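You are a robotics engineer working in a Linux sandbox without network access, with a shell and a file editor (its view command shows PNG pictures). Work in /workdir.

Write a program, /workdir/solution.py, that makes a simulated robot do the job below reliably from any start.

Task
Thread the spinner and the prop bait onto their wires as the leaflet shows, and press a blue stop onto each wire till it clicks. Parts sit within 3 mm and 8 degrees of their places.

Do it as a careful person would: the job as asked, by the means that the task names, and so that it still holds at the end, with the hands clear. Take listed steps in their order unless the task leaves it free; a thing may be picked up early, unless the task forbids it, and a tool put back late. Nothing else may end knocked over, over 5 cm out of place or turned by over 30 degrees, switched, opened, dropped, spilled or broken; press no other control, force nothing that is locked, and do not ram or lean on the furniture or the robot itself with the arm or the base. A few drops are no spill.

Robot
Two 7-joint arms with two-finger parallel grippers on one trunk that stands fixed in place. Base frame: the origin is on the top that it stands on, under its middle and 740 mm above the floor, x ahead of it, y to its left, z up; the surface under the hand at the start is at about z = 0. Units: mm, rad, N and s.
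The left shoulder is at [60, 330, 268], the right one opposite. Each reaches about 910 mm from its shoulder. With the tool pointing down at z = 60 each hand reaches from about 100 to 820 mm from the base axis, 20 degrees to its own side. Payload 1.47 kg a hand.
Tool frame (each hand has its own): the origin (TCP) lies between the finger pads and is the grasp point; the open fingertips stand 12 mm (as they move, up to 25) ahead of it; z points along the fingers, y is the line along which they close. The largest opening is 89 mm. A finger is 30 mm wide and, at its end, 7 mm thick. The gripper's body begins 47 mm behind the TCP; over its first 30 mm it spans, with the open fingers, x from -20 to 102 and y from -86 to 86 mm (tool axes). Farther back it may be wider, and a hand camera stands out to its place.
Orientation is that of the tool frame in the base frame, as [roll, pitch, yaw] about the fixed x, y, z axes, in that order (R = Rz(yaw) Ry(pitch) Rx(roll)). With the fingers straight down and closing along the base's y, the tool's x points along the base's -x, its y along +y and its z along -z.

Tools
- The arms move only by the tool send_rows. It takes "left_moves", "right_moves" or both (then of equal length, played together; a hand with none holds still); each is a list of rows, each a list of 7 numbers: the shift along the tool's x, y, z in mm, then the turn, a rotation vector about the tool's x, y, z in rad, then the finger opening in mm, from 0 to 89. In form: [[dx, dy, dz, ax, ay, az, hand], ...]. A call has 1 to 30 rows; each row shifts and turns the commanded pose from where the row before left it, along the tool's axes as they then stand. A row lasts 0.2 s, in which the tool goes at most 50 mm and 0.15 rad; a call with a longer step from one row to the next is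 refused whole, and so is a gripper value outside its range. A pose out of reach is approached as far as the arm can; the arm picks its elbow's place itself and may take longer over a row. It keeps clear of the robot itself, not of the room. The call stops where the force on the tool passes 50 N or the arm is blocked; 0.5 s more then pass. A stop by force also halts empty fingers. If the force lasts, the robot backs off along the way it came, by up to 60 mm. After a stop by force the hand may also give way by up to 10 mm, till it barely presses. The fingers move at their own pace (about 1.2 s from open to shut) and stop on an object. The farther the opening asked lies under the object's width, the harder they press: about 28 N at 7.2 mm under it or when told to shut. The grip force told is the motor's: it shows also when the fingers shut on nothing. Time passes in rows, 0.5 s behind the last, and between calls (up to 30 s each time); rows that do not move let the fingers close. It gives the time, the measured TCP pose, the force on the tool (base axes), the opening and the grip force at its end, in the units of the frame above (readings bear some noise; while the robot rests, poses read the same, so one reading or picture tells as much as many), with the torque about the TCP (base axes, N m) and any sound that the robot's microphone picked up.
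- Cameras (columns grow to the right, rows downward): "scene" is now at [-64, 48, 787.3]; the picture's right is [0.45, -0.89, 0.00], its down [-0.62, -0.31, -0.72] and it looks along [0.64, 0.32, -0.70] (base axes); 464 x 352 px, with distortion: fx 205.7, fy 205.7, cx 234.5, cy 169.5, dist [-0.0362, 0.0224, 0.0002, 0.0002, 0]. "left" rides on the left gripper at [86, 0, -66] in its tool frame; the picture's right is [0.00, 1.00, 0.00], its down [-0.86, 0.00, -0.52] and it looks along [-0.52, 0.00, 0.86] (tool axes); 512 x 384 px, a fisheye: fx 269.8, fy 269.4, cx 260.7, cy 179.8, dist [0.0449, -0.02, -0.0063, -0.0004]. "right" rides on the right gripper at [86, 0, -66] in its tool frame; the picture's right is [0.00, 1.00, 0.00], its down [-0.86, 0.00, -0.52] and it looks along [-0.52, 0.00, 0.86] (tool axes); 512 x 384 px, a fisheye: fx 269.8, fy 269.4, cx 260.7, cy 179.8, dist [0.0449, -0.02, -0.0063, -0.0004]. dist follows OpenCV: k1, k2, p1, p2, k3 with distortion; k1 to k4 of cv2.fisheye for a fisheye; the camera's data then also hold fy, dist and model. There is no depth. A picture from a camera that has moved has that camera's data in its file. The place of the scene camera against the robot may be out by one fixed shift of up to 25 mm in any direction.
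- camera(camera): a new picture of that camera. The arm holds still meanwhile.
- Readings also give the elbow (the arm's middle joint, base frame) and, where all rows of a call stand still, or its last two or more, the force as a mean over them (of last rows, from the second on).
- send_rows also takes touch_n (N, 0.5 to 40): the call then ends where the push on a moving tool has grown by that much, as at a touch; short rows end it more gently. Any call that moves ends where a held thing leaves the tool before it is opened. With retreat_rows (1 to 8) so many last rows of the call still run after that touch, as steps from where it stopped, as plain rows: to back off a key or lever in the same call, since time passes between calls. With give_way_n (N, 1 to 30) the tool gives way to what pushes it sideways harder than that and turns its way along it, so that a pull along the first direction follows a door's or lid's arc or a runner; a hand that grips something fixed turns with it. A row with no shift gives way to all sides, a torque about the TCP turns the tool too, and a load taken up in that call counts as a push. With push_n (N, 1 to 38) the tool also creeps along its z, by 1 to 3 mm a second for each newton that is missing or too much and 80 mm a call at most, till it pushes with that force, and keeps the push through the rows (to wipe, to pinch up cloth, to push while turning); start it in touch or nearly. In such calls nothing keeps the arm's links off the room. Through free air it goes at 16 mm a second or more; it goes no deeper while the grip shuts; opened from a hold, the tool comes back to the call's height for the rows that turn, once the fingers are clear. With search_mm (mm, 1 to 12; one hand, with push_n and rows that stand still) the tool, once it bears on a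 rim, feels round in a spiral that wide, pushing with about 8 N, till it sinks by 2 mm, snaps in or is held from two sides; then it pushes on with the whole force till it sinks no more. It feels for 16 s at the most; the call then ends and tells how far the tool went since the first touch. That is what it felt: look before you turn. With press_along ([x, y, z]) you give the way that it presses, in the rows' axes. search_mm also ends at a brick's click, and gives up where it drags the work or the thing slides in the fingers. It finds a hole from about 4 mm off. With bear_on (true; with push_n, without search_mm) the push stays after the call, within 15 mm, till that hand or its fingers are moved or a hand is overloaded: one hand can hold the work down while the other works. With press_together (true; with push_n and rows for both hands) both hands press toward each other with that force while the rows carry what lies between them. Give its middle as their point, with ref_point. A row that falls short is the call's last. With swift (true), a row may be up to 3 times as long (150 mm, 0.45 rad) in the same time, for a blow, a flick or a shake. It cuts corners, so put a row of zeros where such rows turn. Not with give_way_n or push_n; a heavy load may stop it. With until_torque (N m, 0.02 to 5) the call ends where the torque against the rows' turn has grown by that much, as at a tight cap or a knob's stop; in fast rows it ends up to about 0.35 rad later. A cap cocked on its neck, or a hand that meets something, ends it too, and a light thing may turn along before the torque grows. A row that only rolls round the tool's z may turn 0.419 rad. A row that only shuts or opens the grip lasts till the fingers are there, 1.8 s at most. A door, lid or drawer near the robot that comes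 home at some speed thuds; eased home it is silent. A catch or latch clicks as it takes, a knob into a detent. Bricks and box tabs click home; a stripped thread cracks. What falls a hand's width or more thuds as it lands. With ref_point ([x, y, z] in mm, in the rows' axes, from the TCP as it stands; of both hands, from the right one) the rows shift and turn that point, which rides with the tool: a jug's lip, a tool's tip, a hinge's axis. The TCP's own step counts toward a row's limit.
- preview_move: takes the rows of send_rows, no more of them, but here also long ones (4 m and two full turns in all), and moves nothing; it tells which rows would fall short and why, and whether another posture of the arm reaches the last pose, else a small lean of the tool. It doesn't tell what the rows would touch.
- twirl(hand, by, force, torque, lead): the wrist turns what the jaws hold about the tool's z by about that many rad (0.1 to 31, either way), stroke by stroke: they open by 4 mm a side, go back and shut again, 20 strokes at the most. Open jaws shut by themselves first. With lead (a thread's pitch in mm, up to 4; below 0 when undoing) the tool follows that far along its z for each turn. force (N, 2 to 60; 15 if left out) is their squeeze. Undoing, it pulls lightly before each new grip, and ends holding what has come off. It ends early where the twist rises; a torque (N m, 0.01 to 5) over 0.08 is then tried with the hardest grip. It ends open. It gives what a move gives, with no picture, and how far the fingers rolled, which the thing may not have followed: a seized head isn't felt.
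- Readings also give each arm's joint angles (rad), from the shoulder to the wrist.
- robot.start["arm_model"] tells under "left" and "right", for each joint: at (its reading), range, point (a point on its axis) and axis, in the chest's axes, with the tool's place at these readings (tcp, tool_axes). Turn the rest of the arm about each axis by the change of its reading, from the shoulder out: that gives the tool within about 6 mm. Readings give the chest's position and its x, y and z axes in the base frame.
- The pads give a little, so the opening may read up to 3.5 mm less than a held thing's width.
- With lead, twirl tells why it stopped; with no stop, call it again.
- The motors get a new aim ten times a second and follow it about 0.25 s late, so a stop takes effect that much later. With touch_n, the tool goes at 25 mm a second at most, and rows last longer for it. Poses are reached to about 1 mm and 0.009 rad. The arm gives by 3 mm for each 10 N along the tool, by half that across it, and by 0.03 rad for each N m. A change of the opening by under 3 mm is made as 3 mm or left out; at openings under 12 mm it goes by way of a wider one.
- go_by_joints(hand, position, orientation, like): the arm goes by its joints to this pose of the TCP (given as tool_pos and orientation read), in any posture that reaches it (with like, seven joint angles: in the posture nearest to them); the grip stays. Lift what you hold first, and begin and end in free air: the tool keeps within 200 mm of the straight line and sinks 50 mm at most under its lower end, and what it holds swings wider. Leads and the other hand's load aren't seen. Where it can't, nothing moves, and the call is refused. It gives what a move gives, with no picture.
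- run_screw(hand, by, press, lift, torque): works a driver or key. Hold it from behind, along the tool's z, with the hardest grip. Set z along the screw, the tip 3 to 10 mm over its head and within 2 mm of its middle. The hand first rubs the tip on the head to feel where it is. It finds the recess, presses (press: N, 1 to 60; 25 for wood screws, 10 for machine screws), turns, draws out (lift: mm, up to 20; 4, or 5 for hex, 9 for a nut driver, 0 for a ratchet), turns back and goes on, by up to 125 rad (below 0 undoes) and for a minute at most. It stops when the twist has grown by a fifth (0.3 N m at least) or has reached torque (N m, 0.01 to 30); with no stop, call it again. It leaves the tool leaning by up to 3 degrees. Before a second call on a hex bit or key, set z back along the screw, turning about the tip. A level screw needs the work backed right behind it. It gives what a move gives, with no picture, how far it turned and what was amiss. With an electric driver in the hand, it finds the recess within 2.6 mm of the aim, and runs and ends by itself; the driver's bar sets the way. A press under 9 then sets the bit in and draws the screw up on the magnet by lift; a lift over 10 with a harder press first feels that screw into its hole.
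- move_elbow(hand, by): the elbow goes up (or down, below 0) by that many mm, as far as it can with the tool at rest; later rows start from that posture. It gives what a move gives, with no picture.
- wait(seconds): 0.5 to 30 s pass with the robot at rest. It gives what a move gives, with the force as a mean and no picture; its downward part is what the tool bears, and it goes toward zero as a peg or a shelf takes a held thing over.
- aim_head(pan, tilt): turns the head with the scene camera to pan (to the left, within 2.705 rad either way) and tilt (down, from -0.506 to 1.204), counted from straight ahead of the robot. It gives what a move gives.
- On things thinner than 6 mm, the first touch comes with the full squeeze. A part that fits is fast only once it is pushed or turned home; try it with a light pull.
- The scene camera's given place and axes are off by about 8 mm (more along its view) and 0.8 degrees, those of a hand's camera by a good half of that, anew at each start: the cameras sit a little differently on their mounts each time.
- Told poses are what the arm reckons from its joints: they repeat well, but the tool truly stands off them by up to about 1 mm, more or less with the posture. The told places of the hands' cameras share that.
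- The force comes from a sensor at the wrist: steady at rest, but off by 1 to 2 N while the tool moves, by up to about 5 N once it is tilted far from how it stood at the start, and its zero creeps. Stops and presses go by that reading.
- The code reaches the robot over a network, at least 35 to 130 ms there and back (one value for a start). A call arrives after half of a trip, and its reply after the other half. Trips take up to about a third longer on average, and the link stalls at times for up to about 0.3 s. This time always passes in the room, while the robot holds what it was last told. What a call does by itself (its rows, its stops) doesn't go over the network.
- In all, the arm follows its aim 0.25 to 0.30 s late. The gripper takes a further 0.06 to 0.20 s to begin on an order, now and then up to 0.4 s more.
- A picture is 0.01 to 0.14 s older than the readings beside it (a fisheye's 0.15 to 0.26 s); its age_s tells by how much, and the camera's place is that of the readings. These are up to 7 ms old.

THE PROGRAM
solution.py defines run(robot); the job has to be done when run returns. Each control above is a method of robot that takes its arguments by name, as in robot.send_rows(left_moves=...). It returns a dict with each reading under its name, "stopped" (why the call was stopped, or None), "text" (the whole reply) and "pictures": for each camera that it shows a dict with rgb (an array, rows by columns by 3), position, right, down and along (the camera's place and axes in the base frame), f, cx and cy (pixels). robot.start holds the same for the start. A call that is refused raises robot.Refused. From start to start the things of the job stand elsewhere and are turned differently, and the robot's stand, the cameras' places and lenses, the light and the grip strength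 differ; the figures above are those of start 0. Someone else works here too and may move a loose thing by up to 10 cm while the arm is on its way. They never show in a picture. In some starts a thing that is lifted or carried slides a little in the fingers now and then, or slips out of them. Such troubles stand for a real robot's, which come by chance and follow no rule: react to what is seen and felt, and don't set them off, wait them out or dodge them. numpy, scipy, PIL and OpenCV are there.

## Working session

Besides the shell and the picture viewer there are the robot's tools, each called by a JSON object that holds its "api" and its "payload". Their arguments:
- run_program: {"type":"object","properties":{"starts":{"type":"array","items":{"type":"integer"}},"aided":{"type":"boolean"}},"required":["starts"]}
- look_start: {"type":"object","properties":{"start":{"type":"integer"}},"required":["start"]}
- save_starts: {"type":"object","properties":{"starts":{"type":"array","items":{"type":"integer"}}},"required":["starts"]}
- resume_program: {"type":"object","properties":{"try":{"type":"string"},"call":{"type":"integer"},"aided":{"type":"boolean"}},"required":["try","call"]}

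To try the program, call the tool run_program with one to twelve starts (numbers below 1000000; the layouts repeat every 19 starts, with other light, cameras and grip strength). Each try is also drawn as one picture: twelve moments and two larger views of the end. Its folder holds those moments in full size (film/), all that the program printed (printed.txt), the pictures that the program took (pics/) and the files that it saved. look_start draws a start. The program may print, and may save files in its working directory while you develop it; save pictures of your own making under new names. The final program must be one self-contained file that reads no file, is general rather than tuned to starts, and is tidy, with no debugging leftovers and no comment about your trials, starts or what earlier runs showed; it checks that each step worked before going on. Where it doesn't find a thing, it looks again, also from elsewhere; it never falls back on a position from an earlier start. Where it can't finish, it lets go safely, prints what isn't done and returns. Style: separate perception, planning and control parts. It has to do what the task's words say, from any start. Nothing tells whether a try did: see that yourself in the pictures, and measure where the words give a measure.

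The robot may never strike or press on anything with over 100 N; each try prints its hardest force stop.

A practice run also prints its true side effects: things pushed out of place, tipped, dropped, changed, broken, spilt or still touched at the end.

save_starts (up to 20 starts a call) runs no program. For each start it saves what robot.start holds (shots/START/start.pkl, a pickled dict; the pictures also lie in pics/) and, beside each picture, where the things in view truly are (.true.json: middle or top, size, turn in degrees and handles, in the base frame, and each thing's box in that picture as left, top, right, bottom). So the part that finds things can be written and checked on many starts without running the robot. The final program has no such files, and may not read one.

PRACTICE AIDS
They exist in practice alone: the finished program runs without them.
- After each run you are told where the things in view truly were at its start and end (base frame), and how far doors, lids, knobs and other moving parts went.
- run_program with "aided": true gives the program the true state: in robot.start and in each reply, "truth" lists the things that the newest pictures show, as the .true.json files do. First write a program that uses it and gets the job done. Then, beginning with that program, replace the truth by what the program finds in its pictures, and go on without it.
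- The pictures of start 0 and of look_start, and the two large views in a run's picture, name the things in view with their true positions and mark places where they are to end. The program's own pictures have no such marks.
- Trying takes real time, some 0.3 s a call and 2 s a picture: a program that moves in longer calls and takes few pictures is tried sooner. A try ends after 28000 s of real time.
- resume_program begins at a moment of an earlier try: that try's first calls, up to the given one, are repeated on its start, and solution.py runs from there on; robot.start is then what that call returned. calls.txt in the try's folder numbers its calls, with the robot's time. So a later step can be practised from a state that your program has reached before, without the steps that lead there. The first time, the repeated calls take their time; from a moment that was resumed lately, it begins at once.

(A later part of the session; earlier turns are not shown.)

```bash
cd /workdir && cat src/m_planner.py
```

```text
TRAVEL_HEIGHT = 270.0
BORE_LEAN = math.radians(46)        # at this lean the camera looks straight down the bore of a held part
FLOOR_GAP = 1.7                     # between the fingers and what the part rests on
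PAD_POINT = np.array([-10.0, 0.0, 20.0])        # about where a held part is, in the tool frame
TURNING_SLACK = 16.0                # by which the jaws open wider than a threaded part that is to be turned
# Beyond these angles the joints near their ends or wind the arm up; leaning back further, the elbow meets the trunk.
EASY_ANGLES = np.array([(-1.7, -0.8, -1.4, 0.0, -2.3, -1.0, -2.7), (1.7, 1.5, 1.4, 2.7, 2.3, 2.0, 2.7)])
SHOULDER_LIMIT = -1.08
LEAST_DEXTERITY = 0.08              # below this lie the arm's dead spots, which a move by the joints cannot cross
CARRYING_LEVELS = (36, 52, 75, 105, 140)        # for the lowest point of a hand and what it carries
RELEASE_AXES = [turn([roll, 0, 0]) @ tool_axes(0, lean)
                for lean in np.radians(range(-48, 61, 12)) for roll in np.radians((0, -30, 30, -55, 55))]


def raised(pose, z=TRAVEL_HEIGHT):
    return Pose(np.array([pose.p[0], pose.p[1], max(z, pose.p[2])]), pose.R)


def facing(tool):
    """The level direction toward the camera's side of the hand."""
    return unit(np.cross(UP, tool.R[:, 1]) * [1, 1, 0])


def lean_of(tool):
    return math.atan2(tool.R[2, 0], -tool.R[2, 2])


def holding(held, foot, yaw):
    """The tool pose that holds a part upright with its foot there."""
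    return Pose(foot, turn(UP * yaw)) @ held.inverse()


def spun(pose, centre, angle):
    """The pose turned about the plumb line through the centre."""
    R = turn(UP * angle)
    return Pose(centre + R @ (pose.p - centre), R @ pose.R)


def lowest_finger(tool, opening):
    return tool.apply(box_corners(finger_boxes(opening)).reshape(-1, 3))[:, 2].min()


def in_steps(poses, distance, angle):
    """Poses along straight lines through these, the first left out, no farther apart than so much."""
    for a, b in zip(poses, poses[1:]):
        count = max(1, *np.ceil(np.divide(a.gap(b), (distance, angle))).astype(int))
        yield from (a.toward(b, (i + 1) / count) for i in range(count))


def cheapest(candidates, appraise, tries=30):
    """The best plan from (least cost, candidate) pairs, and its cost. appraise gives (further cost, plan or None)."""
    best, best_cost = None, math.inf
    for cost, candidate in sorted(candidates, key=lambda pair: pair[0]):
        if cost >= best_cost - 0.4 or tries <= 0:
            break
        result = appraise(candidate)
        if result and result[1] is not None and cost + result[0] < best_cost:
            best, best_cost = result[1], cost + result[0]
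        if result and best is not None:
            tries -= 1 if result[1] is None else 6
    return best, best_cost


@dataclass(frozen=True)
class Grasp:
    kind: Kind
    tool: Pose
    held: Pose              # the part in the tool frame
    pad: np.ndarray         # where the pads touch it, in the tool frame
    width: float
    opening: float
    threads: bool = True    # else it only serves to set the part down somewhere better
    hover: Pose = None
    aside: Pose = None      # a second place to look from
    posture: np.ndarray = None

    @property
    def likely_openings(self):
        """Between which openings the shut fingers have got the part as planned."""
        return (self.width - 4, self.width + 3) if self.threads else (4.0, self.width + 3)

    def at_level(self, tool, level):
        """The pose moved up or down till the lowest point of the hand and the part is at this level."""
        points = np.vstack([self.held.apply(self.kind.outline), *box_corners(finger_boxes(self.width)),
                            *box_corners(PALM_BOXES)])
        return tool.shifted((level - tool.apply(points)[:, 2].min()) * UP)

    def slid(self, by):
        return replace(self, held=self.held.shifted(by), pad=self.pad + by)

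    def releases(self):
        """Costs, tool axes and tool heights for letting the part go on the bench, best so that it comes to stand."""
        kind, axes = self.kind, np.array([self.tool.R] + RELEASE_AXES)
        ups = axes[:, 2].T
        part, fingers, palm = (-(points.reshape(-1, 3) @ ups).min(0) for points in (
            self.held.apply(kind.outline), box_corners(finger_boxes(self.opening)), box_corners(PALM_BOXES)))
        heights = np.max([part, fingers + 1, palm + 12], 0)
        cosines = self.held.R[:, 2] @ ups
        tilts = np.arccos(np.clip(np.abs(cosines) if kind.either_way_up else cosines, -1, 1))
        if kind.winged:
            costs = 8 * np.maximum(0, tilts - 0.45)
        else:
            costs = 2 * np.minimum(tilts, 0.7 + np.abs(tilts - math.pi / 2)) + 4 * np.maximum(0, tilts - math.pi / 2)
        return costs + (heights - part) / 6 + 1.5 * np.abs(ups[1]), axes, heights


@dataclass(frozen=True)
class Stroke:
    """Tool poses to go through, after any from which to look, starting from a posture at travelling height."""
    poses: tuple
    posture: np.ndarray
    lookouts: tuple = ()


@dataclass(frozen=True)
class Threading:
    yaw: float              # of the part
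    lowest: float           # how far down the hand can carry the part's foot
    stroke: Stroke


@dataclass
class Setbacks:
    """What has not worked so far, so that the next plan is another one."""
    grasps: list = field(default_factory=list)
    postures: list = field(default_factory=list)

    def count(self, tool):
        return sum(other.gap(tool)[0] < 45 and other.gap(tool)[1] < 0.4 for other in self.grasps)

    def near(self, part):
        return sum(norm(tool.p - part.middle) < 45 for tool in self.grasps)

    def shuns(self, q):
        return (np.abs(q[:, None] - np.reshape(self.postures, (-1, 7))).max(2) < 0.2).any(1)


class Planner:
    """Chooses poses and postures that the arm reaches and that keep it clear of what is on the bench."""

    def __init__(self, kinematics, scene, joints, setbacks, but=None):
        self.kinematics, self.scene, self.joints, self.setbacks = kinematics, scene, joints, setbacks
        self.space = Space(kinematics, scene.obstacles(but))
        self.tool = kinematics.pose(joints)

    # ---- the arm ----

    def radial(self, place):
        return azimuth_of(place - self.kinematics.shoulder)

    def off_radial(self, tool):
        return abs(wrap(azimuth_of(facing(tool)) - self.radial(tool.p)))

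    def follow(self, q, poses):
        """For each posture, the cost of going on from it through the poses; infinite where the arm cannot."""
        kinematics, cost, live = self.kinematics, np.zeros(len(q)), np.arange(len(q))
        for pose in poses:
            if not len(q):
                break
            previous, (q, good) = q, kinematics.solve(pose.p, pose.R, q, 25, 0.1)
            room = self.space.arm_room(q)
            strain = (15 * np.maximum(0, 0.2 - kinematics.dexterity(q)) + np.maximum(0, 35 - room) / 8
                      + np.maximum(0, 520 - kinematics.chain(q)[0][:, 3, 2]) / 150
                      + 1.5 * np.abs(q - np.clip(q, *EASY_ANGLES)).sum(1))
            good &= (room > 12) & (np.abs(q - previous).max(1) < 1.3) & (q[:, 1] > SHOULDER_LIMIT)
            cost[live] += np.where(good, (strain + 0.3 * np.abs(q - previous).sum(1)) / math.sqrt(len(poses)), np.inf)
            live, q = live[good], q[good]
        return cost

    def posture(self, poses):
        """(cost, posture or None): the best one over the first pose from which the arm can go through them all."""
        kinematics, high = self.kinematics, raised(poses[0])
        if not all(kinematics.may_reach(pose) for pose in poses):
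            return 0.0, None
        q, good = kinematics.solve(high.p, high.R, np.vstack([self.joints, kinematics.seeds(high.p)]), 40, 0.2)
        q = q[good & ~self.setbacks.shuns(q)]
        q = q[np.unique(np.round(q / 0.25), axis=0, return_index=True)[1]]
        if not len(q):
            return 0.0, None
        on_the_way = kinematics.dexterity(np.linspace(self.joints, q, 12).reshape(-1, 7)).reshape(12, -1).min(0)
        cost = (0.15 * np.abs(q - self.joints).sum(1) + 0.8 * (on_the_way < LEAST_DEXTERITY)
                + self.follow(q, (high, high.toward(poses[0], 0.6)) + tuple(poses)))
        return (float(cost.min()), q[cost.argmin()]) if np.isfinite(cost).any() else (0.0, None)

    def stroke(self, poses, lookouts=()):
        cost, posture = self.posture(tuple(lookouts) + tuple(poses))
        return cost, None if posture is None else Stroke(tuple(poses), posture, tuple(lookouts))

    def route(self, posture, stride):
        """Postures to go by up to this one, or None. They keep the hand high and leave out the arm's dead spots."""
        kinematics, chance = self.kinematics, np.random.default_rng(len(self.setbacks.postures))
        distance = norm(kinematics.pose(posture).p - self.tool.p)
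        count = int(max(np.abs(posture - self.joints).max() / 0.7, distance / stride)) + 1
        least = min(LEAST_DEXTERITY, 0.8 * kinematics.dexterity([self.joints, posture]).min())
        for size, lift, straight in itertools.product(np.linspace(0, 1.5, 16), (0, 50, 110, 180), (True, False)):
            shares = np.linspace(0, 1, count + 1 + (lift > 0) + 2 * (size > 0))[:, None]
            elbow, wrist, *bends = min(1.0, 3 * size) * chance.normal(0, (0.6, 0.9, 0.2 * size, 0.4 * size))
            swerve = np.sin(math.pi * shares) * [elbow, bends[0], -elbow, 0, wrist, bends[1], -wrist]
            even = self.joints + shares * (posture - self.joints) + swerve
            _, _, p, R = kinematics.chain(even)
            places = np.linspace(p[0], p[-1], len(p)) if straight else p
            places[:, 2] = np.maximum(places[:, 2], TRAVEL_HEIGHT + lift)
            q = np.vstack([self.joints, kinematics.solve(places, R, even, 25, 0.15)[0][1:-1], posture])
            fine = np.vstack([np.linspace(a, b, 13)[1:] for a, b in zip(q, q[1:])])
            tools = [Pose(*pose) for pose in zip(*kinematics.chain(fine)[2:])]
            if (np.abs(np.diff(q, axis=0)).max() < 1.5 and not self.setbacks.shuns(q[1:-1]).any()
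                    and kinematics.dexterity(fine).min() > least and self.space.arm_room(fine).min() > 12
                    and fine[:, 1].min() > min(SHOULDER_LIMIT, self.joints[1]) - 0.05
                    and all(tool.p[2] > TRAVEL_HEIGHT - 22 and self.space.hand_room(tool, 40) > 10 for tool in tools)):
                return q[1:]
        return None

    def can_go(self, poses):
        """Whether the arm gets through these poses along straight lines from where it is, without much strain."""
        return self.follow(self.joints[None], tuple(in_steps((self.tool, *poses), 60, 0.3)))[0] < 9

    def can_carry(self, grasp, poses, room):
        """Whether the hand and its part have this much room all along the way."""
        return all(self.space.load_room((tool @ grasp.held).apply(grasp.kind.outline)) > room
                   and self.space.hand_room(tool, grasp.width) > room for tool in (poses[0], *in_steps(poses, 12, 0.1)))

    def low_way(self, grasp, goals, onward):
        """Start, end and goal of a straight way that leads under or over one of the goals, or None.

        The way is no higher than need be, so that the part cannot fall far.
        """
        ways = ((raised(self.tool, grasp.at_level(self.tool, level).p[2]), grasp.at_level(goal, level), goal)
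                for level, goal in itertools.product(CARRYING_LEVELS, goals))
        free = (way for way in ways if self.can_carry(grasp, (raised(way[1], way[2].p[2]), way[1], way[0]), 10))
        return next((way for way in itertools.islice(free, 4) if self.can_go(way + onward)), None)

    def way_room(self, a, b, opening):
        count = int(norm(b.p - a.p) / 14) + 2
        return min(self.space.hand_room(a.toward(b, share), opening) for share in np.linspace(0, 1, count))

    # ---- picking ----

    @staticmethod
    def pad_points(R, height, width, opening):
        """Places on the pads for the part that keep the fingers off the floor, each with its margin to the edge."""
        slope_x, slope_y, slope_z = R[2]
        spare = height - FLOOR_GAP - abs(slope_y) * (opening / 2 + 7)
        even = min(7.5, spare / (abs(slope_x) - slope_z))
        for x, most in ((even - 15, 7.5), (-4.0, 7.5), (15 - even, 7.5), (-10.0, 5.0), (-11.9, 3.1), (11.9, 3.1)):
            depth = min(most, (spare - PAD_HALF_WIDTH * abs(slope_x) - x * slope_x) / -slope_z)
            margin = min(depth, PAD_HALF_WIDTH - abs(x))
            if margin > 2.7:
                yield margin, np.array([x, 0.0, tip_reach(width) - depth])

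    def _grasps(self, part, pose, point, R, width, cost):
        """(cost, grasp) for the ways to take the part at this point with these tool axes."""
        if R[2, 2] > -0.4 or not self.kinematics.may_reach(Pose(point - 20 * R[:, 2], R), 12.0):
            return
        rough = Pose(point, R)
        nearby = norm((self.tool.p - point)[:2]) < 35 and self.tool.p[2] < TRAVEL_HEIGHT - 30
        cost += 1.5 * (ramp(self.tool.gap(rough)[1], 0.1, 0.35) if nearby else 1.0) + 2.5 * self.setbacks.count(rough)
        cost += 1.2 * self.off_radial(rough) * math.hypot(R[0, 2], R[1, 2]) + 2 * abs(R[2, 1])
        height = point[2] - part.skin[:, 2].min()
        for slack, slack_cost in ((14, 0.0), (7, 0.7)):
            for margin, pad in self.pad_points(R, height, width, width + slack):
                tool = Pose(point - R @ pad, R)
                yield (cost + slack_cost + 0.25 * (7.5 - margin) + 0.02 * (pad[0] + PAD_HALF_WIDTH),
                       Grasp(part.kind, tool, tool.inverse() @ pose, pad, width, width + slack))

    def _fits(self, grasp):
        """Whether the fingers find room, and meet the part nowhere but between their pads."""
        return (self.space.hand_room(grasp.tool, grasp.opening) > 0.9
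                and box_distance(grasp.held.apply(grasp.kind.skin), finger_boxes(grasp.width + 2)).min() > -0.5)

    def _ways_in(self, grasp):
        """(room, hover) for the ways to bring the open fingers round the part: straight down, or along themselves."""
        tool, opening = grasp.tool, grasp.opening
        part = Part(grasp.kind, tool @ grasp.held)
        rise = max(35.0, part.skin[:, 2].max() + 16 - lowest_finger(tool, opening))
        for way in [UP] + [tool.R[:, 2] / tool.R[2, 2]] * (not grasp.threads):
            hover = tool.shifted(rise * way)
            passing = min(box_distance(tool.toward(hover, share).local(part.skin), finger_boxes(opening)).min()
                          for share in (0.15, 0.35, 0.6))
            yield min(self.way_room(tool.shifted(4 * way), hover, opening), passing + 2,
                      self.way_room(hover, raised(hover), opening) - 2), hover

    def _approach(self, grasp, out_of_reach):
        """(cost, the grasp with its way in or None), or nothing where the hand has no room."""
        tool, opening, key = grasp.tool, grasp.opening, np.round(grasp.tool.R, 2).tobytes()
        if out_of_reach.count(key) > 1 or not self._fits(grasp):
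            return None
        room, hover = next((way for way in self._ways_in(grasp) if way[0] > 1.2), (0.0, None))
        if hover is None:
            return None
        for offset in (-55 * facing(tool), 50 * tool.R[:, 1], -50 * tool.R[:, 1], 45 * UP):
            aside = hover.shifted(offset + 15 * UP)
            if min(self.way_room(raised(hover), aside, opening), self.way_room(aside, hover, opening)) > 5:
                cost, posture = self.posture((hover, aside, tool))
                if posture is not None:
                    return cost + 0.5 * max(0.0, 5.5 - room), replace(grasp, hover=hover, aside=aside, posture=posture)
                if self.posture((hover, tool))[1] is None:
                    break
        out_of_reach.append(key)
        return 0.0, None

    def at_hand(self, grasp):
        """Whether the hand hovers so near that it can go on to the grasp from where it is."""
        distance, angle = self.tool.gap(grasp.hover)
        return (distance < 25 and angle < 0.35 and self.way_room(self.tool, grasp.hover, grasp.opening) > 1
                and np.isfinite(self.follow(self.joints[None], (grasp.hover, grasp.tool))[0]))

    def grasp(self, part, wire):
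        """A grasp from which the part can be threaded, or None."""
        kind, candidates, threadings, out_of_reach = part.kind, [], {}, []
        for pose in part.both_ways:
            reference = -UP if abs(part.axis[2]) < 0.6 else part.middle - self.kinematics.shoulder
            spins = azimuth_of(pose.R.T @ reference) + np.arange(24) * math.pi / 12
            for spin, lean, (rank, height) in itertools.product(
                    (0.0, math.pi) if kind.winged else spins, np.radians((10, 22, 34, 46, 58, 70, 80, 90, 100)),
                    enumerate(kind.grip_heights)):
                candidates += self._grasps(part, pose, pose.apply(height * UP), pose.R @ tool_axes(spin, lean),
                                           kind.grip_width, 4 * abs(lean - BORE_LEAN) + 0.6 * rank)

        def appraise(grasp):
            result = self._approach(grasp, out_of_reach)
            if result is None or result[1] is None:
                return result
            key = np.round(np.append(grasp.held.R if kind.yaw_period else grasp.held.R[:, 2], grasp.pad / 40), 1)
            if key.tobytes() not in threadings:
                threadings[key.tobytes()] = self.threading(grasp, wire)
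            threading, cost = threadings[key.tobytes()]
            return result[0] + cost, result[1] if threading else None

        return cheapest(candidates, appraise, 40 if kind.yaw_period else 24)[0]

    @staticmethod
    def _pinch(part, point, R):
        """Where jaws with these axes meet the part round this point: the middle, the width, and how skew they grip."""
        local = (part.skin - point) @ R
        local = local[(np.abs(local[:, 0]) < PAD_HALF_WIDTH) & (local[:, 2] < 6)]
        low, high = local[:, 1].min(), local[:, 1].max()
        a, b = local[local[:, 1] < low + 0.6].mean(0), local[local[:, 1] > high - 0.6].mean(0)
        middle = (a + b) / 2
        return point + R[:, 1] * (low + high) / 2, high - low, (norm((b - a)[::2]) + norm(middle[::2])) / (high - low)

    def shifting(self, part):
        """Any grasp that lifts the part, so that it can be set down somewhere better; or None."""
        kind, candidates, out_of_reach = part.kind, [], []
        first = part.yaw if kind.winged else azimuth_of(part.axis) if abs(part.axis[2]) < 0.6 else self.radial(part.middle)
        points = [part.pose.apply(height * UP) for height in dict.fromkeys(kind.grip_heights + (kind.height / 2,))]
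        for azimuth, lean, point in itertools.product(
                first + np.arange(24) * math.pi / 12, np.radians(range(-24, 61, 12)), points):
            R = tool_axes(azimuth, lean)
            middle, width, skew = self._pinch(part, point, R)
            if skew < 1.0 and width < 65:
                candidates += [(cost + grasp.releases()[0].min(), replace(grasp, threads=False)) for cost, grasp
                               in self._grasps(part, part.pose, middle, R, width, 4 * skew + 0.5 * abs(lean - 0.3))]
        return cheapest(candidates, lambda grasp: self._approach(grasp, out_of_reach), 18)[0]

    def free_places(self):
        """(cost, place) for open places on the bench that the arm reaches with ease."""
        shoulder = self.kinematics.shoulder * [1, 1, 0]
        places = np.array([shoulder + distance * heading(azimuth) for distance in range(380, 661, 20)
                           for azimuth in np.arange(-0.8, 0.8, 0.04)])
        places = places[self.scene.well_on_bench(places)]
        room = np.minimum(cKDTree(self.space.coarse[:, :2]).query(places[:, :2])[0], 70)
        costs = (70 - room) / 8 + np.abs(np.linalg.norm(places - shoulder, axis=1) - 500) / 100
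        chosen = []
        for i in np.argsort(costs):
            if len(chosen) < 8 and room[i] > 30 and all(norm(places[i] - other) > 40 for _, other in chosen):
                chosen.append((costs[i], places[i]))
        return chosen

    def setting_down(self, grasp):
        """A stroke that sets the held part down in the open, or None."""
        releases, candidates = sorted(zip(*grasp.releases()), key=lambda release: release[0])[:5], []
        for (place_cost, place), (cost, R, height), angle in itertools.product(
                self.free_places(), releases, np.arange(12) * math.pi / 6):
            tool, outward = Pose(height * UP, turn(UP * angle) @ R), heading(self.radial(place))
            part = Part(grasp.kind, tool @ grasp.held)
            cost += place_cost + 1.5 * (norm(tool.R[:2, 2]) - tool.R[:, 2] @ outward) - facing(tool) @ outward * 0.3
            cost += norm((place - self.tool.p)[:2]) / 400 + 0.2 * tool.gap(self.tool)[1]
            if not part.upright:
                cost += 2 - 2 * max(pose.R[:, 2] @ outward for pose in part.both_ways)
            candidates.append((cost, tool.shifted(place - part.middle * [1, 1, 0])))

        def appraise(tool):
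            if self.way_room(tool, raised(tool), grasp.opening) > 4:
                return self.stroke((tool.shifted(20 * UP), tool))
            return None

        return cheapest(candidates, appraise, 12)[0]

    # ---- threading ----

    def views_beside(self, tool, opening):
        """(grey, side, pose) for poses beside this one that see the holder; grey if no wood lies behind a held part."""
        holder, leaflet, options = self.scene.holder, self.scene.leaflet, []
        lean = min(lean_of(tool), BORE_LEAN + 0.06)
        R = tool_axes(azimuth_of(facing(tool)), lean)
        base = Pose(tool.apply(PAD_POINT) - R @ PAD_POINT + 15 * (lean_of(tool) - lean) * UP, R)
        for back, side in itertools.product((70, 45, 100, 10), (50, -50, 75, -75, 110, -110)):
            pose = base.shifted(side * R[:, 1] - (back + 120 * (lean - BORE_LEAN)) * facing(tool))
            eye, pad = pose.apply(CAMERA_MOUNT.p), pose.apply(PAD_POINT)
            behind = eye + (pad - eye) * (eye[2] - holder.TOP) / max(eye[2] - pad[2], 30)
            options.append((bool(holder.covers(behind, 24) or (leaflet and leaflet.pose.local(behind)[1] > -24)), side, pose))
        for option in sorted(options, key=lambda option: (option[0], abs(option[1]) > 100)):
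            if min(self.way_room(option[2], tool, opening), self.way_room(option[2], raised(option[2]), opening)) > 6:
                yield option

    def lookouts(self, tool, opening):
        """Two poses, to the left and to the right of this one, to see the holder from; or none."""
        options = self.views_beside(tool, opening)
        _, side, last = next(options, (None, 0, None))
        return next(((pose, last) for _, other, pose in options if side * other < 0), ())

    def low_approach(self, grasp, stroke):
        """A low way to beside the stroke, as its start, two poses to look from and one to rise to; or None."""
        if self.tool.p[2] > stroke.poses[0].p[2] - 30:
            return None
        options = sorted(self.views_beside(stroke.poses[0], grasp.opening),
                         key=lambda option: 150 * option[0] + abs(option[1]) + norm(option[2].p - self.tool.p))
        way = self.low_way(grasp, [pose for _, _, pose in options[:10]], stroke.poses)
        return way and (way[0], way[1].toward(way[0], 55 / max(55, way[0].gap(way[1])[0])), way[1], way[2])

    def over_wires(self, grasp, wire, yaw):
        """The tool pose that holds the part over its wire, clear of both tips."""
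        hang = -min(grasp.kind.outline[:, 2].min(), lowest_finger(grasp.held.inverse(), grasp.width), 0.0)
        return holding(grasp.held, self.scene.holder.on_wire(wire, PROP_BAIT.tip + hang + 16), yaw)

    def threading(self, grasp, wire):
        """(plan or None, cost) for bringing a held part down its wire."""
        kind, held, holder = grasp.kind, grasp.held, self.scene.holder
        seat, candidates = self.scene.seat(kind, wire), []
        for yaw in holder.yaw + np.arange(24) * math.pi / 12:
            askew = abs(wrap(yaw - holder.yaw, kind.yaw_period)) if kind.yaw_period else 0.0
            over = self.over_wires(grasp, wire, yaw)
            cost = 1.8 * (askew > 0.1) + 0.3 * askew + 0.7 * self.off_radial(over) + 0.3 * over.gap(grasp.tool)[1]
            candidates.append((cost, (yaw, over)))

        def appraise(candidate):
            (yaw, over), lowest = candidate, math.inf
            if not self.kinematics.may_reach(over):
                return None
            for z in np.linspace(wire.tip + 10, seat, int((wire.tip + 10 - seat) / 4) + 2):
                tool = holding(held, holder.on_wire(wire, z), yaw)
                if self.space.palm_room(tool, grasp.opening) < 4 or min(
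                        self.space.finger_room(tool, width) for width in (grasp.width, grasp.opening)) < 0.4:
                    break
                lowest = z
            lookouts = self.lookouts(over, grasp.opening) if lowest < max(seat, wire.tip - 14) + 1 else ()
            if not lookouts:
                return None
            for z in dict.fromkeys((lowest, max(lowest, wire.tip - 30))):
                cost, stroke = self.stroke((over, holding(held, holder.on_wire(wire, z), yaw)), lookouts)
                if stroke:
                    return cost + (z - seat) / (25 if kind.yaw_period else 50), Threading(yaw, z, stroke)
            return 0.0, None

        return cheapest(candidates, appraise, 20)

    def turning(self, part, by):
        """A stroke that comes down on a threaded part and turns it by that much, or as far as it can; or None."""
        kind, candidates = part.kind, []
        point, opening = part.pose.apply(kind.grip_heights[0] * UP), kind.grip_width + TURNING_SLACK
        other_way = by - math.copysign(kind.yaw_period, by)
        for spin, lean, x, (angle, cost) in itertools.product(
                np.arange(0, 6.2, math.pi if kind.winged else math.pi / 6), np.radians((0, 15, 30, 46, 58)),
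                (-10.5, 0, 10.5), ((by, 0), (other_way, abs(other_way) - abs(by)), (by / 2, 3), (by / 4, 6))):
            R, pad = part.pose.R @ tool_axes(spin, lean), np.array([x, 0, tip_reach(kind.grip_width) - 4])
            tool = Pose(point - R @ pad, R)
            grasp = Grasp(kind, tool, tool.inverse() @ part.pose, pad, kind.grip_width, opening)
            candidates.append((cost + self.off_radial(spun(tool, point, angle / 2)) * math.sin(lean), (grasp, angle)))

        def appraise(candidate):
            grasp, angle = candidate
            arc = [spun(grasp.tool, point, a) for a in np.linspace(0, angle, int(abs(angle) / 0.25) + 2)]
            if not (self._fits(grasp) and all(self.space.hand_room(tool, grasp.width) > 0.3 for tool in arc)
                    and all(self.space.palm_room(tool, opening) > 5 for tool in arc)
                    and all(self.way_room(tool, raised(tool), opening) > 2.5 for tool in (arc[0], arc[-1]))):
                return None
            over = arc[0].shifted((PROP_BAIT.tip + 22 - lowest_finger(arc[0], opening)) * UP)
            lookouts = self.lookouts(over, opening)
            return self.stroke([over] + arc, lookouts) if lookouts else None

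        return cheapest(candidates, appraise, 14)[0]

    def pressing(self, wire):
        """A stroke that brings the shut fingertips straight down on the wire's stop, or None."""
        top = self.scene.holder.on_wire(wire, PROP_BAIT.tip + STOP.height + 8 + tip_reach(0))

        def appraise(azimuth):
            over = Pose(top, tool_axes(azimuth, 0.0))
            lookouts = self.lookouts(over, 0)
            return self.stroke((over, over.shifted(-35 * UP)), lookouts) if lookouts else None

        return cheapest([(0.4 * abs(a), self.radial(top) + a) for a in np.arange(-3, 3.1, 0.5)], appraise)[0]

    # ---- looking ----

    def viewing(self, place, azimuth, slant, distance):
        """A stroke to where the camera sees the place from this far, about along the azimuth and so far off plumb."""
        def appraise(pose):
            if lowest_finger(pose, 0) < 22 or self.way_room(pose, raised(pose), 0) < 12:
                return None
            return self.stroke((pose,))

        candidates = []
        for (swing, steeper, cost), turn_by, lean in itertools.product(
                ((0, 0, 0), (0.4, 0, 2), (-0.4, 0, 2), (0, 0.3, 3)), np.arange(-6, 6) * math.pi / 6,
                np.radians((-15, 0, 15, 31, 46, 60))):
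            R = tool_axes(azimuth + swing + turn_by, lean)
            toward_camera = math.cos(slant - steeper) * UP - math.sin(slant - steeper) * heading(azimuth + swing)
            pose = Pose(place + distance * toward_camera - R @ CAMERA_MOUNT.p, R)
            x, y, z = unit((pose @ CAMERA_MOUNT).local(place))
            if z > 0.73 and -0.45 < y < (0.02 if abs(x) < 0.3 else 0.3):
                candidates.append((cost + 4 * (1 - z) + self.off_radial(pose) * math.sin(abs(lean)), pose))
        return cheapest(candidates, appraise, 12)[0]
```

```bash
cd /workdir && cat src/a_geometry.py src/b_camera.py src/c_hand.py src/d_things.py src/d_zfixtures.py
```

```text
"""Threads a spinner and a prop bait onto the two wires of their holder and caps both wires.

The file has five parts: geometry, the models of the parts, perception, planning and control.
Lengths are in mm, angles in rad, forces in N; places are in the robot's base frame.
"""
import copy
import itertools
import math
from dataclasses import dataclass, field, replace
from functools import cached_property

import cv2
import numpy as np
from scipy import ndimage
from scipy.optimize import least_squares
from scipy.spatial import ConvexHull, Delaunay, cKDTree
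from scipy.spatial.transform import Rotation

# ======================================================================================
# Geometry
# ======================================================================================

UP = np.array([0.0, 0.0, 1.0])


def unit(v):
    v = np.asarray(v, float)
    return v / np.maximum(np.linalg.norm(v, axis=-1, keepdims=True), 1e-12)


def norm(v):
    return float(np.linalg.norm(v))


def wrap(angle, period=2 * math.pi):
    return (angle + period / 2) % period - period / 2


def heading(azimuth):
    return np.array([math.cos(azimuth), math.sin(azimuth), 0.0])


def azimuth_of(v):
    return math.atan2(v[1], v[0])


def angle_between(a, b):
    return math.acos(float(np.clip(unit(a) @ unit(b), -1, 1)))


def turn(rotvec):
    return cv2.Rodrigues(np.asarray(rotvec, float))[0]


def rotvec_of(matrix):
    return Rotation.from_matrix(matrix).as_rotvec()


def roll_pitch_yaw(R):
    yaw = math.atan2(R[1, 0], R[0, 0])
    rest = turn(-yaw * UP) @ R
    return [math.atan2(-rest[1, 2], rest[1, 1]), math.atan2(-rest[2, 0], rest[0, 0]), yaw]


def turn_onto(a, b):
    """The least turn that takes direction a to direction b."""
    axis = np.cross(a, b)
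    if norm(axis) < 1e-9:
        return np.eye(3) if np.dot(a, b) > 0 else turn(frame_along(a)[:, 0] * math.pi)
    return turn(unit(axis) * angle_between(a, b))


def frame_along(z, hint=(1.0, 0.0, 0.0)):
    """Axes whose third is z and whose first lies as near to the hint as it can."""
    z = unit(z)
    x = np.asarray(hint, float) - z * (z @ hint)
    if norm(x) < 1e-3:
        x = np.cross(z, [0.0, 1.0, 0.0]) if abs(z[1]) < 0.9 else np.cross(z, UP)
    x = unit(x)
    return np.column_stack([x, np.cross(z, x), z])


def tool_axes(azimuth, lean):
    """Tool axes with level jaws, the fingers leaning toward the azimuth and the camera on that side."""
    h = heading(azimuth)
    z = h * math.sin(lean) - UP * math.cos(lean)
    x = h * math.cos(lean) + UP * math.sin(lean)
    return np.column_stack([x, np.cross(z, x), z])


@dataclass(frozen=True)
class Pose:
    p: np.ndarray
    R: np.ndarray

    def __matmul__(self, other):
        return Pose(self.p + self.R @ other.p, self.R @ other.R)

    def inverse(self):
        return Pose(-self.R.T @ self.p, self.R.T)

    def apply(self, points):
        return np.asarray(points) @ self.R.T + self.p

    def local(self, points):
        return (np.asarray(points) - self.p) @ self.R

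    def shifted(self, by):
        return Pose(self.p + by, self.R)

    def toward(self, other, share):
        return Pose(self.p + (other.p - self.p) * share,
                    self.R @ turn(rotvec_of(self.R.T @ other.R) * share))

    def gap(self, other):
        """Distance and angle to another pose."""
        return norm(other.p - self.p), norm(rotvec_of(self.R.T @ other.R))


@dataclass(frozen=True)
class Lens:
    """OpenCV's fisheye model."""
    focal: np.ndarray
    centre: np.ndarray
    dist: np.ndarray

    def _radius(self, theta):
        t2 = theta * theta
        k = self.dist
        return theta * (1 + t2 * (k[0] + t2 * (k[1] + t2 * (k[2] + t2 * k[3]))))

    def project(self, points):
        off_axis = np.maximum(np.hypot(points[..., 0], points[..., 1]), 1e-9)
        theta = np.arctan2(off_axis, points[..., 2])
        radius = self._radius(np.minimum(theta, 1.25)) + 3 * np.maximum(theta - 1.25, 0)
        return points[..., :2] * (radius / off_axis)[..., None] * self.focal + self.centre

    def rays(self, pixels):
        xy = (np.asarray(pixels, float) - self.centre) / self.focal
        radius = np.maximum(np.linalg.norm(xy, axis=-1), 1e-9)
        theta = np.linspace(0, 1.25, 800)
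        theta = np.interp(radius, self._radius(theta), theta)
        return np.concatenate([xy * (np.sin(theta) / radius)[..., None], np.cos(theta)[..., None]], -1)

# ======================================================================================
# Models of the hand and of the things
# ======================================================================================

CAMERA_PITCH = 0.544
CAMERA_MOUNT = Pose(np.array([86.7, 0.0, -66.65]),
                    turn([0.0, -CAMERA_PITCH, 0.0]) @ turn([0.0, 0.0, math.pi / 2]))
PAD_HALF_WIDTH = 15.0


def tip_reach(opening):
    """How far the fingertips stand ahead of the TCP: they ride on 55 mm links."""
    return math.sqrt(55.0 ** 2 - (opening / 2 - 9.6) ** 2) - 30.0


def finger_boxes(opening):
    """Both fingers with their links, as (low corner, high corner) in the tool frame."""
    y, tip = opening / 2, tip_reach(opening)
    side = [((-15, y, tip - 40), (15, y + 7, tip - 0.7)),
            ((-9, y, tip - 40), (9, y + 14, tip - 11)),
            ((-13, y, tip - 58), (13, y + 30, tip - 38)),
            ((-13, 0, -75), (13, min(y + 53, 86), tip - 56))]
    mirrored = [((lo[0], -hi[1], lo[2]), (hi[0], -lo[1], hi[2])) for lo, hi in side]
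    return np.array(side + mirrored, float)


def finger_outline(opening):
    """Points on the fingers' outline as the hand's camera sees it, and the outline's directions there."""
    y, tip = opening / 2, tip_reach(opening)
    lines = [((10, y, tip - 1.7), (-11, y, tip - 1.7), 8), ((-15, y, tip - 4), (-15, y, tip - 30), 8),
             ((15, y + 6, tip - 2.3), (15, y + 3, tip - 2.3), 3), ((15, y + 7, tip - 9), (15, y + 7, tip - 2), 4)]
    if opening < 60:
        lines.append(((7, y + 14, tip - 27), (7, y + 14, tip - 20), 4))
    points, directions = [], []
    for side, (a, b, count) in itertools.product((1, -1), lines):
        a, b = np.multiply(a, [1, side, 1]), np.multiply(b, [1, side, 1])
        points.append(np.linspace(a, b, count))
        directions.append(np.tile(unit(b - a) * side, (count, 1)))
    return np.vstack(points), np.vstack(directions)


PALM_BOXES = np.array([((-22, -56, -77), (22, 56, -47)),
                       ((-38, -56, -185), (40, 56, -77)),
                       ((-58, -24, -119), (-30, 24, -78)),
                       ((40, -8, -125), (80, 8, -85)),
                       ((70, -18, -102), (112, 18, -62))], float)


def box_corners(boxes):
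    pick = np.array(list(itertools.product((0, 1), repeat=3)))
    return boxes[:, pick, np.arange(3)]


def box_distance(points, boxes):
    """Each point's signed distance from the nearest box."""
    out = np.abs(points[..., None, :] - boxes.mean(1)) - (boxes[:, 1] - boxes[:, 0]) / 2
    return (np.linalg.norm(np.maximum(out, 0), axis=-1) + np.minimum(out.max(-1), 0)).min(-1)


def lathe(*profile, around=18):
    """Points on a body of revolution about z, from (height, radius) pairs."""
    a = np.linspace(0, 2 * math.pi, around, endpoint=False)
    return np.vstack([np.column_stack([r * np.cos(a), r * np.sin(a), np.full(around, z)]) for z, r in profile])


def leaf(root, tip, width, twist=0.0, taper=0.0, bulge=0.0):
    """Points on an oval blade from its root to its tip."""
    along = (np.array(tip, float) - root) / 2
    across = turn(unit(along) * twist) @ [0.0, width / 2, 0.0]
    normal = unit(np.cross(along, across))
    a = np.linspace(0, 2 * math.pi, 24, endpoint=False)[:, None]
    rim = np.cos(a) * along + np.sin(a) * (1 + taper * np.cos(a)) * across
    return np.vstack([rim, 0.6 * rim[::2] + bulge * normal]) + root + along


@dataclass(frozen=True, eq=False)
class Kind:
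    """A kind of part. Its frame has z along the bore, upward as threaded, with the origin at the foot."""
    name: str
    colour: str
    pieces: tuple               # convex pieces in the part's colour
    height: float
    grip_heights: tuple         # where the pads may take it, the best place first
    grip_width: float
    marks: tuple = ()           # convex pieces that are white, grey or black
    mouths: tuple = (1, -1)     # the ends at which the bore can be seen: top, foot
    either_way_up: bool = False
    yaw_period: float = 0.0     # 0 where the turn about the bore cannot be seen
    winged: bool = False        # the jaws must close across the part's x
    usual_match: float = 0.86   # how well its outline can be expected to fit
    rest_tilts: tuple = (0, 0)  # about the part's y, when it rests on a flat top foot down, and foot up

    @cached_property
    def outline(self):
        return np.vstack(self.pieces + self.marks)

    @cached_property
    def middle(self):
        return (self.outline.min(0) + self.outline.max(0)) / 2

    @cached_property
    def radius(self):
        return float(np.linalg.norm(self.outline - self.middle, axis=1).max())

    @cached_property
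    def colour_centre(self):
        """The middle of what shows in the part's colour."""
        sizes = [ConvexHull(piece, qhull_options="QJ").area for piece in self.pieces]
        return np.average([piece.mean(0) for piece in self.pieces], axis=0, weights=sizes)

    @cached_property
    def rims(self):
        """Points on the rims of a winged part's hub and wings, and the rims' directions there."""
        loops = [lathe((z, HUB_RADIUS), around=10) for z in (0, self.height)] + [wing[:24] for wing in self.pieces[1:]]
        points = np.vstack(loops)
        directions = np.vstack([unit(np.roll(loop, -1, 0) - np.roll(loop, 1, 0)) for loop in loops])
        shown = (np.arange(len(points)) < 20) | (np.hypot(points[:, 0], points[:, 1]) > HUB_RADIUS + 2)
        return points[shown], directions[shown]

    @cached_property
    def skin(self):
        """Points about 2 mm apart all over the part."""
        points = [self.outline]
        for piece in self.pieces + self.marks:
            corners = piece[ConvexHull(piece, qhull_options="QJ").simplices]
            shares = np.random.default_rng(0).dirichlet(np.ones(3), 40)
            points.append((shares @ corners).reshape(-1, 3))
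        points = np.vstack(points)
        return points[np.unique(np.round(points / 1.8), axis=0, return_index=True)[1]]


def bead(name, colour, radius):
    shape = lathe(*[(7 + z, radius * math.sqrt(1 - (z / 9.4) ** 2)) for z in (-7, -5, -2.6, 0, 2.6, 5, 7)])
    return Kind(name, colour, (shape,), 14, (7,), 14.2, either_way_up=True)


MOUTH_RADIUS = 2.4
HUB_RADIUS = 5.5
HUB = lathe((0, HUB_RADIUS), (12, HUB_RADIUS))
RED_BEAD = bead("red bead", "red", 7.1)
WHITE_BEAD = bead("white bead", "plain", 7.5)
STOP = Kind("stop", "blue", (lathe((0, 5.9), (11.5, 5.9), (13.2, 5.3), (14, 4.2)),), 14, (7, 9.5), 12.1, mouths=(-1,))
BULLET = Kind("bullet weight", "brass", (lathe((0, 6.8), (2, 7.2), (14, 7.2), (21, 6.4), (27, 4.9)),),
              27, (12, 17), 14)
HEAD = Kind("head", "yellow", (lathe((0, 11.2), (2, 12.4), (12, 12.5), (17, 11.2), (21.5, 8.8), (25, 5.5)),),
            25, (10, 13, 15.5, 18), 25.2, yaw_period=math.pi,
            marks=tuple(lathe((12, 4), (13.4, 3.6), around=10)[:, [0, 2, 1]] * [1, s, 1] + 10.5 * UP for s in (1, -1)))
BODY = Kind("striped body", "green",
            (lathe((0, 5.5), (8, 8.3), (19, 11.2), (30, 12.5), (42, 12.5), (47, 11.6), (48, 10.3)),), 48, (32, 38), 24.2)
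SKIRT = Kind("skirt", "orange", (lathe((0, 12.8), (12, 12.0), (22, 10.0), (30, 7.6)),), 42, (36,), 14.4,
             marks=(lathe((30, 6.3), (42, 6.3)),), mouths=(), usual_match=0.7)
BLADE = Kind("spinner blade", "brass", (HUB, leaf((5.5, 0, 10), (34, 0, -17.5), 24, taper=0.18, bulge=1.5)),
             12, (6,), 10.5, yaw_period=2 * math.pi, winged=True, rest_tilts=(-0.40, -0.77))
PROPELLER = Kind("propeller", "plain", (HUB,) + tuple(leaf((5 * s, 0, 6), (27.3 * s, 0, 6), 13.5, 0.55 * s * s, 0.1)
                                                    for s in (1, -1)),
                 12, (7,), 10.5, either_way_up=True, yaw_period=math.pi, winged=True)
KINDS = (RED_BEAD, WHITE_BEAD, STOP, BULLET, HEAD, BODY, SKIRT, BLADE, PROPELLER)


@dataclass(frozen=True, eq=False)
class Part:
    """A part as it was seen: its pose, how much of its outline the pictures bear out, and the fit's cost."""
    kind: Kind
    pose: Pose
    match: float = 1.0
    cost: float = 0.0

    @property
    def middle(self):
        return self.pose.apply(self.kind.middle)

    @property
    def axis(self):
        return self.pose.R[:, 2]

    @cached_property
    def skin(self):
        return self.pose.apply(self.kind.skin)

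    @property
    def upright(self):
        return (abs(self.axis[2]) if self.kind.either_way_up else self.axis[2]) > 0.6

    @property
    def inverted(self):
        return self.axis[2] < -0.6 and not self.kind.either_way_up

    @property
    def yaw(self):
        return azimuth_of(self.pose.R[:, 0])

    @property
    def flipped(self):
        return self.pose @ Pose(self.kind.height * UP, turn([math.pi, 0, 0]))

    @property
    def both_ways(self):
        """The poses in which the part may count as the right way up."""
        return (self.pose, self.flipped) if self.kind.either_way_up else (self.pose,)


def grid_points(xs, ys, zs):
    return np.stack(np.meshgrid(xs, ys, zs), -1).reshape(-1, 3).astype(float)


def slab_points(half_length, half_width, top, cell=2.5):
    return grid_points(np.linspace(-half_length, half_length, int(2 * half_length / cell) + 1),
                       np.linspace(-half_width, half_width, int(2 * half_width / cell) + 1), [top])


@dataclass(frozen=True)
class Wire:
    name: str
    offset: float       # along the holder
    tip: float


SPINNER, PROP_BAIT = WIRES = Wire("spinner", -50, 162), Wire("prop bait", 50, 176)
STEPS = ((PROPELLER, PROP_BAIT), (SKIRT, SPINNER), (WHITE_BEAD, PROP_BAIT), (BULLET, SPINNER), (BODY, PROP_BAIT),
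         (RED_BEAD, SPINNER), (RED_BEAD, PROP_BAIT), (BLADE, SPINNER), (HEAD, PROP_BAIT), (WHITE_BEAD, SPINNER),
         (PROPELLER, PROP_BAIT), (STOP, SPINNER), (STOP, PROP_BAIT))
STOP_DEPTH = 7.0        # how far a stop reaches down over its wire's tip


@dataclass(frozen=True)
class Holder:
    """The wires' plate. Its x runs from the spinner's wire to the prop bait's; the labels lie toward -y."""
    pose: Pose
    HALF = (90.0, 40.0)
    TOP = 14.0
    SEAT = 40.0

    @property
    def yaw(self):
        return azimuth_of(self.pose.R[:, 0])

    def on_wire(self, wire, z):
        return self.pose.apply([wire.offset, 0.0, 0.0]) + np.multiply.outer(z, UP)

    def covers(self, places, margin=0.0):
        return (np.abs(self.pose.local(places)[..., :2]) < np.add(self.HALF, margin)).all(-1)

    def plate(self, margin, z=TOP):
        """The corners of the plate's outline at this height."""
        corners = np.array([(1, 1), (-1, 1), (-1, -1), (1, -1)]) * np.add(self.HALF, margin)
        return self.pose.apply(np.column_stack([corners, np.full(4, z)]))

    @property
    def fittings(self):
        """Convex shapes round the clamps, the wires and the labels."""
        shapes = (grid_points((-13, 13), (-11, 11), (self.TOP, 31)), lathe((30, 6.5), (self.SEAT + 1, 6.5)),
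                  grid_points((-22, 22), (-33, -24), [self.TOP]))
        return [self.pose.apply(shape + [wire.offset, 0, 0]) for wire in WIRES for shape in shapes]

    def wire_points(self, wire):
        return self.on_wire(wire, np.arange(self.SEAT - 10, wire.tip + 1, 2.0))

    @property
    def points(self):
        clamps = [slab_points(13, 10, z) + [wire.offset, 0, 0] for wire in WIRES for z in (22, 30)]
        return self.pose.apply(np.vstack([slab_points(*self.HALF, self.TOP)] + clamps))


@dataclass(frozen=True)
class Board:
    """A parts board, x along its length. Each pin is listed as x, y and the greatest height of its boss."""
    pose: Pose
    pins: tuple
    HALF = (125.0, 62.5)
    TOP = 12.0
    PIN_LENGTH = 8.0
    PATTERNS = (((-95, 30, 5), (-95, -30, 5), (-33, 12, 22), (30.5, 30, 5), (30.5, -30, 5), (94, 30, 5), (94, -30, 5)),
                ((-95, 30, 5), (-95, -30, 5), (93, 30, 5), (93, -30, 5), (-29, 0, 8), (32, 0, 8)))

    def covers(self, places, margin=0.0):
        return (np.abs(self.pose.local(places)[..., :2]) < np.add(self.HALF, margin)).all(-1)

    def pin_places(self, z):
        return self.pose.apply(np.array([(x, y, z) for x, y, _ in self.pins], float))

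    def bosses_under(self, place):
        """The heights of the bosses within a part's reach of this place."""
        near = np.linalg.norm(self.pin_places(0)[:, :2] - place[:2], axis=1) < 6
        return [boss for (_, _, boss), is_near in zip(self.pins, near) if is_near]

    @property
    def points(self):
        pins = [lathe(*[(self.TOP + z, 4.0 if z <= boss else 0.8) for z in np.arange(1, boss + self.PIN_LENGTH + 1, 2)],
                      around=8) + [x, y, 0] for x, y, boss in self.pins]
        return self.pose.apply(np.vstack([slab_points(*self.HALF, self.TOP)] + pins))


@dataclass(frozen=True)
class OtherBoard:
    """A board of another job, full of brass spacers that could pass for parts of this one."""
    pose: Pose
    HALF = (114.0, 51.0)

    def covers(self, places):
        return (np.abs(self.pose.local(places)[..., :2]) < self.HALF).all(-1)

    @property
    def points(self):
        x, y = self.HALF
        return self.pose.apply(np.vstack([slab_points(x, y, Board.TOP)] + [
            slab_points(x - 12, y - 14, z, 5.0) for z in (28, 45, 62)]))


@dataclass(frozen=True)
class Leaflet:
    """The standing leaflet. The origin is the middle of its front edge, and y leads in under it."""
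    pose: Pose
    HALF_WIDTH = 210.0
    RIDGE = (141.0, 265.0)

    @property
    def faces(self):
        w, (depth, height) = self.HALF_WIDTH + 4, self.RIDGE
        slopes = [[(-w, y, 0), (w, y, 0), (w, depth, height), (-w, depth, height)] for y in (-3, 195)]
        return [self.pose.apply(np.array(corners, float)) for corners in slopes + [
            [(-w, -3, 0), (w, -3, 0), (w, 195, 0), (-w, 195, 0)]]]

    @property
    def points(self):
        x, share, _ = grid_points(np.arange(-self.HALF_WIDTH, self.HALF_WIDTH + 1, 4), np.linspace(0, 1, 76), [0]).T
        return self.pose.apply(np.column_stack([x, share * self.RIDGE[0], share * self.RIDGE[1]]))


@dataclass
class Scene:
    """All that is known to be on the bench."""
    holder: Holder
    boards: list
    other_board: OtherBoard
    leaflet: Leaflet
    clutter: np.ndarray                             # points on things that have no part in the job
    footprints: np.ndarray = None
    loose: list = field(default_factory=list)       # parts that wait to be threaded
    decoys: list = field(default_factory=list)      # what passed for parts from afar, but not from close by
    stacks: dict = field(default_factory=lambda: {wire: [] for wire in WIRES})      # parts in the holder's frame

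    def ground(self, places):
        return np.max([top.TOP * top.covers(places) for top in self.boards + [self.holder]], 0)

    def may_hold_parts(self, place):
        """Not so on the other job's board or beyond it."""
        if self.other_board is None:
            return True
        other = self.other_board.pose.p
        return not self.other_board.covers(place) and (place - other) @ unit(other - self.holder.pose.p) < 60

    def stack_top(self, wire):
        return Holder.SEAT + sum(part.kind.height for part in self.stacks[wire])

    def seat(self, kind, wire):
        """The height at which the foot of the wire's next part comes to rest."""
        return wire.tip - STOP_DEPTH if kind is STOP else self.stack_top(wire)

    def seated(self, kind, wire, yaw):
        return Part(kind, Pose(self.holder.on_wire(wire, self.seat(kind, wire)), turn(UP * yaw)))

    def stack(self, wire, part):
        self.stacks[wire].append(replace(part, pose=self.holder.pose.inverse() @ part.pose))

    def mark_out(self):
        """Notes where the job's things stand, for there the bench is sure to be."""
        self.footprints = np.vstack([thing.points for thing in self.boards + [self.holder]]
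                                    + [part.skin for part in self.loose])

    def well_on_bench(self, places):
        middle = (self.footprints.min(0) + self.footprints.max(0)) / 2
        return Delaunay((middle + 0.85 * (self.footprints - middle))[:, :2]).find_simplex(places[:, :2]) >= 0

    def threaded(self, wires=WIRES):
        return [replace(part, pose=self.holder.pose @ part.pose) for wire in wires for part in self.stacks[wire]]

    def obstacles(self, but=None):
        """Points on everything but one part."""
        things = [self.holder, self.leaflet, self.other_board] + self.boards
        points = [thing.points for thing in things if thing] + [self.clutter]
        points += [self.holder.wire_points(wire) for wire in WIRES]
        points += [part.skin for part in self.loose if part is not but]
        points += [self.holder.pose.apply(part.skin) for wire in WIRES for part in self.stacks[wire] if part is not but]
        return np.vstack(points)
```

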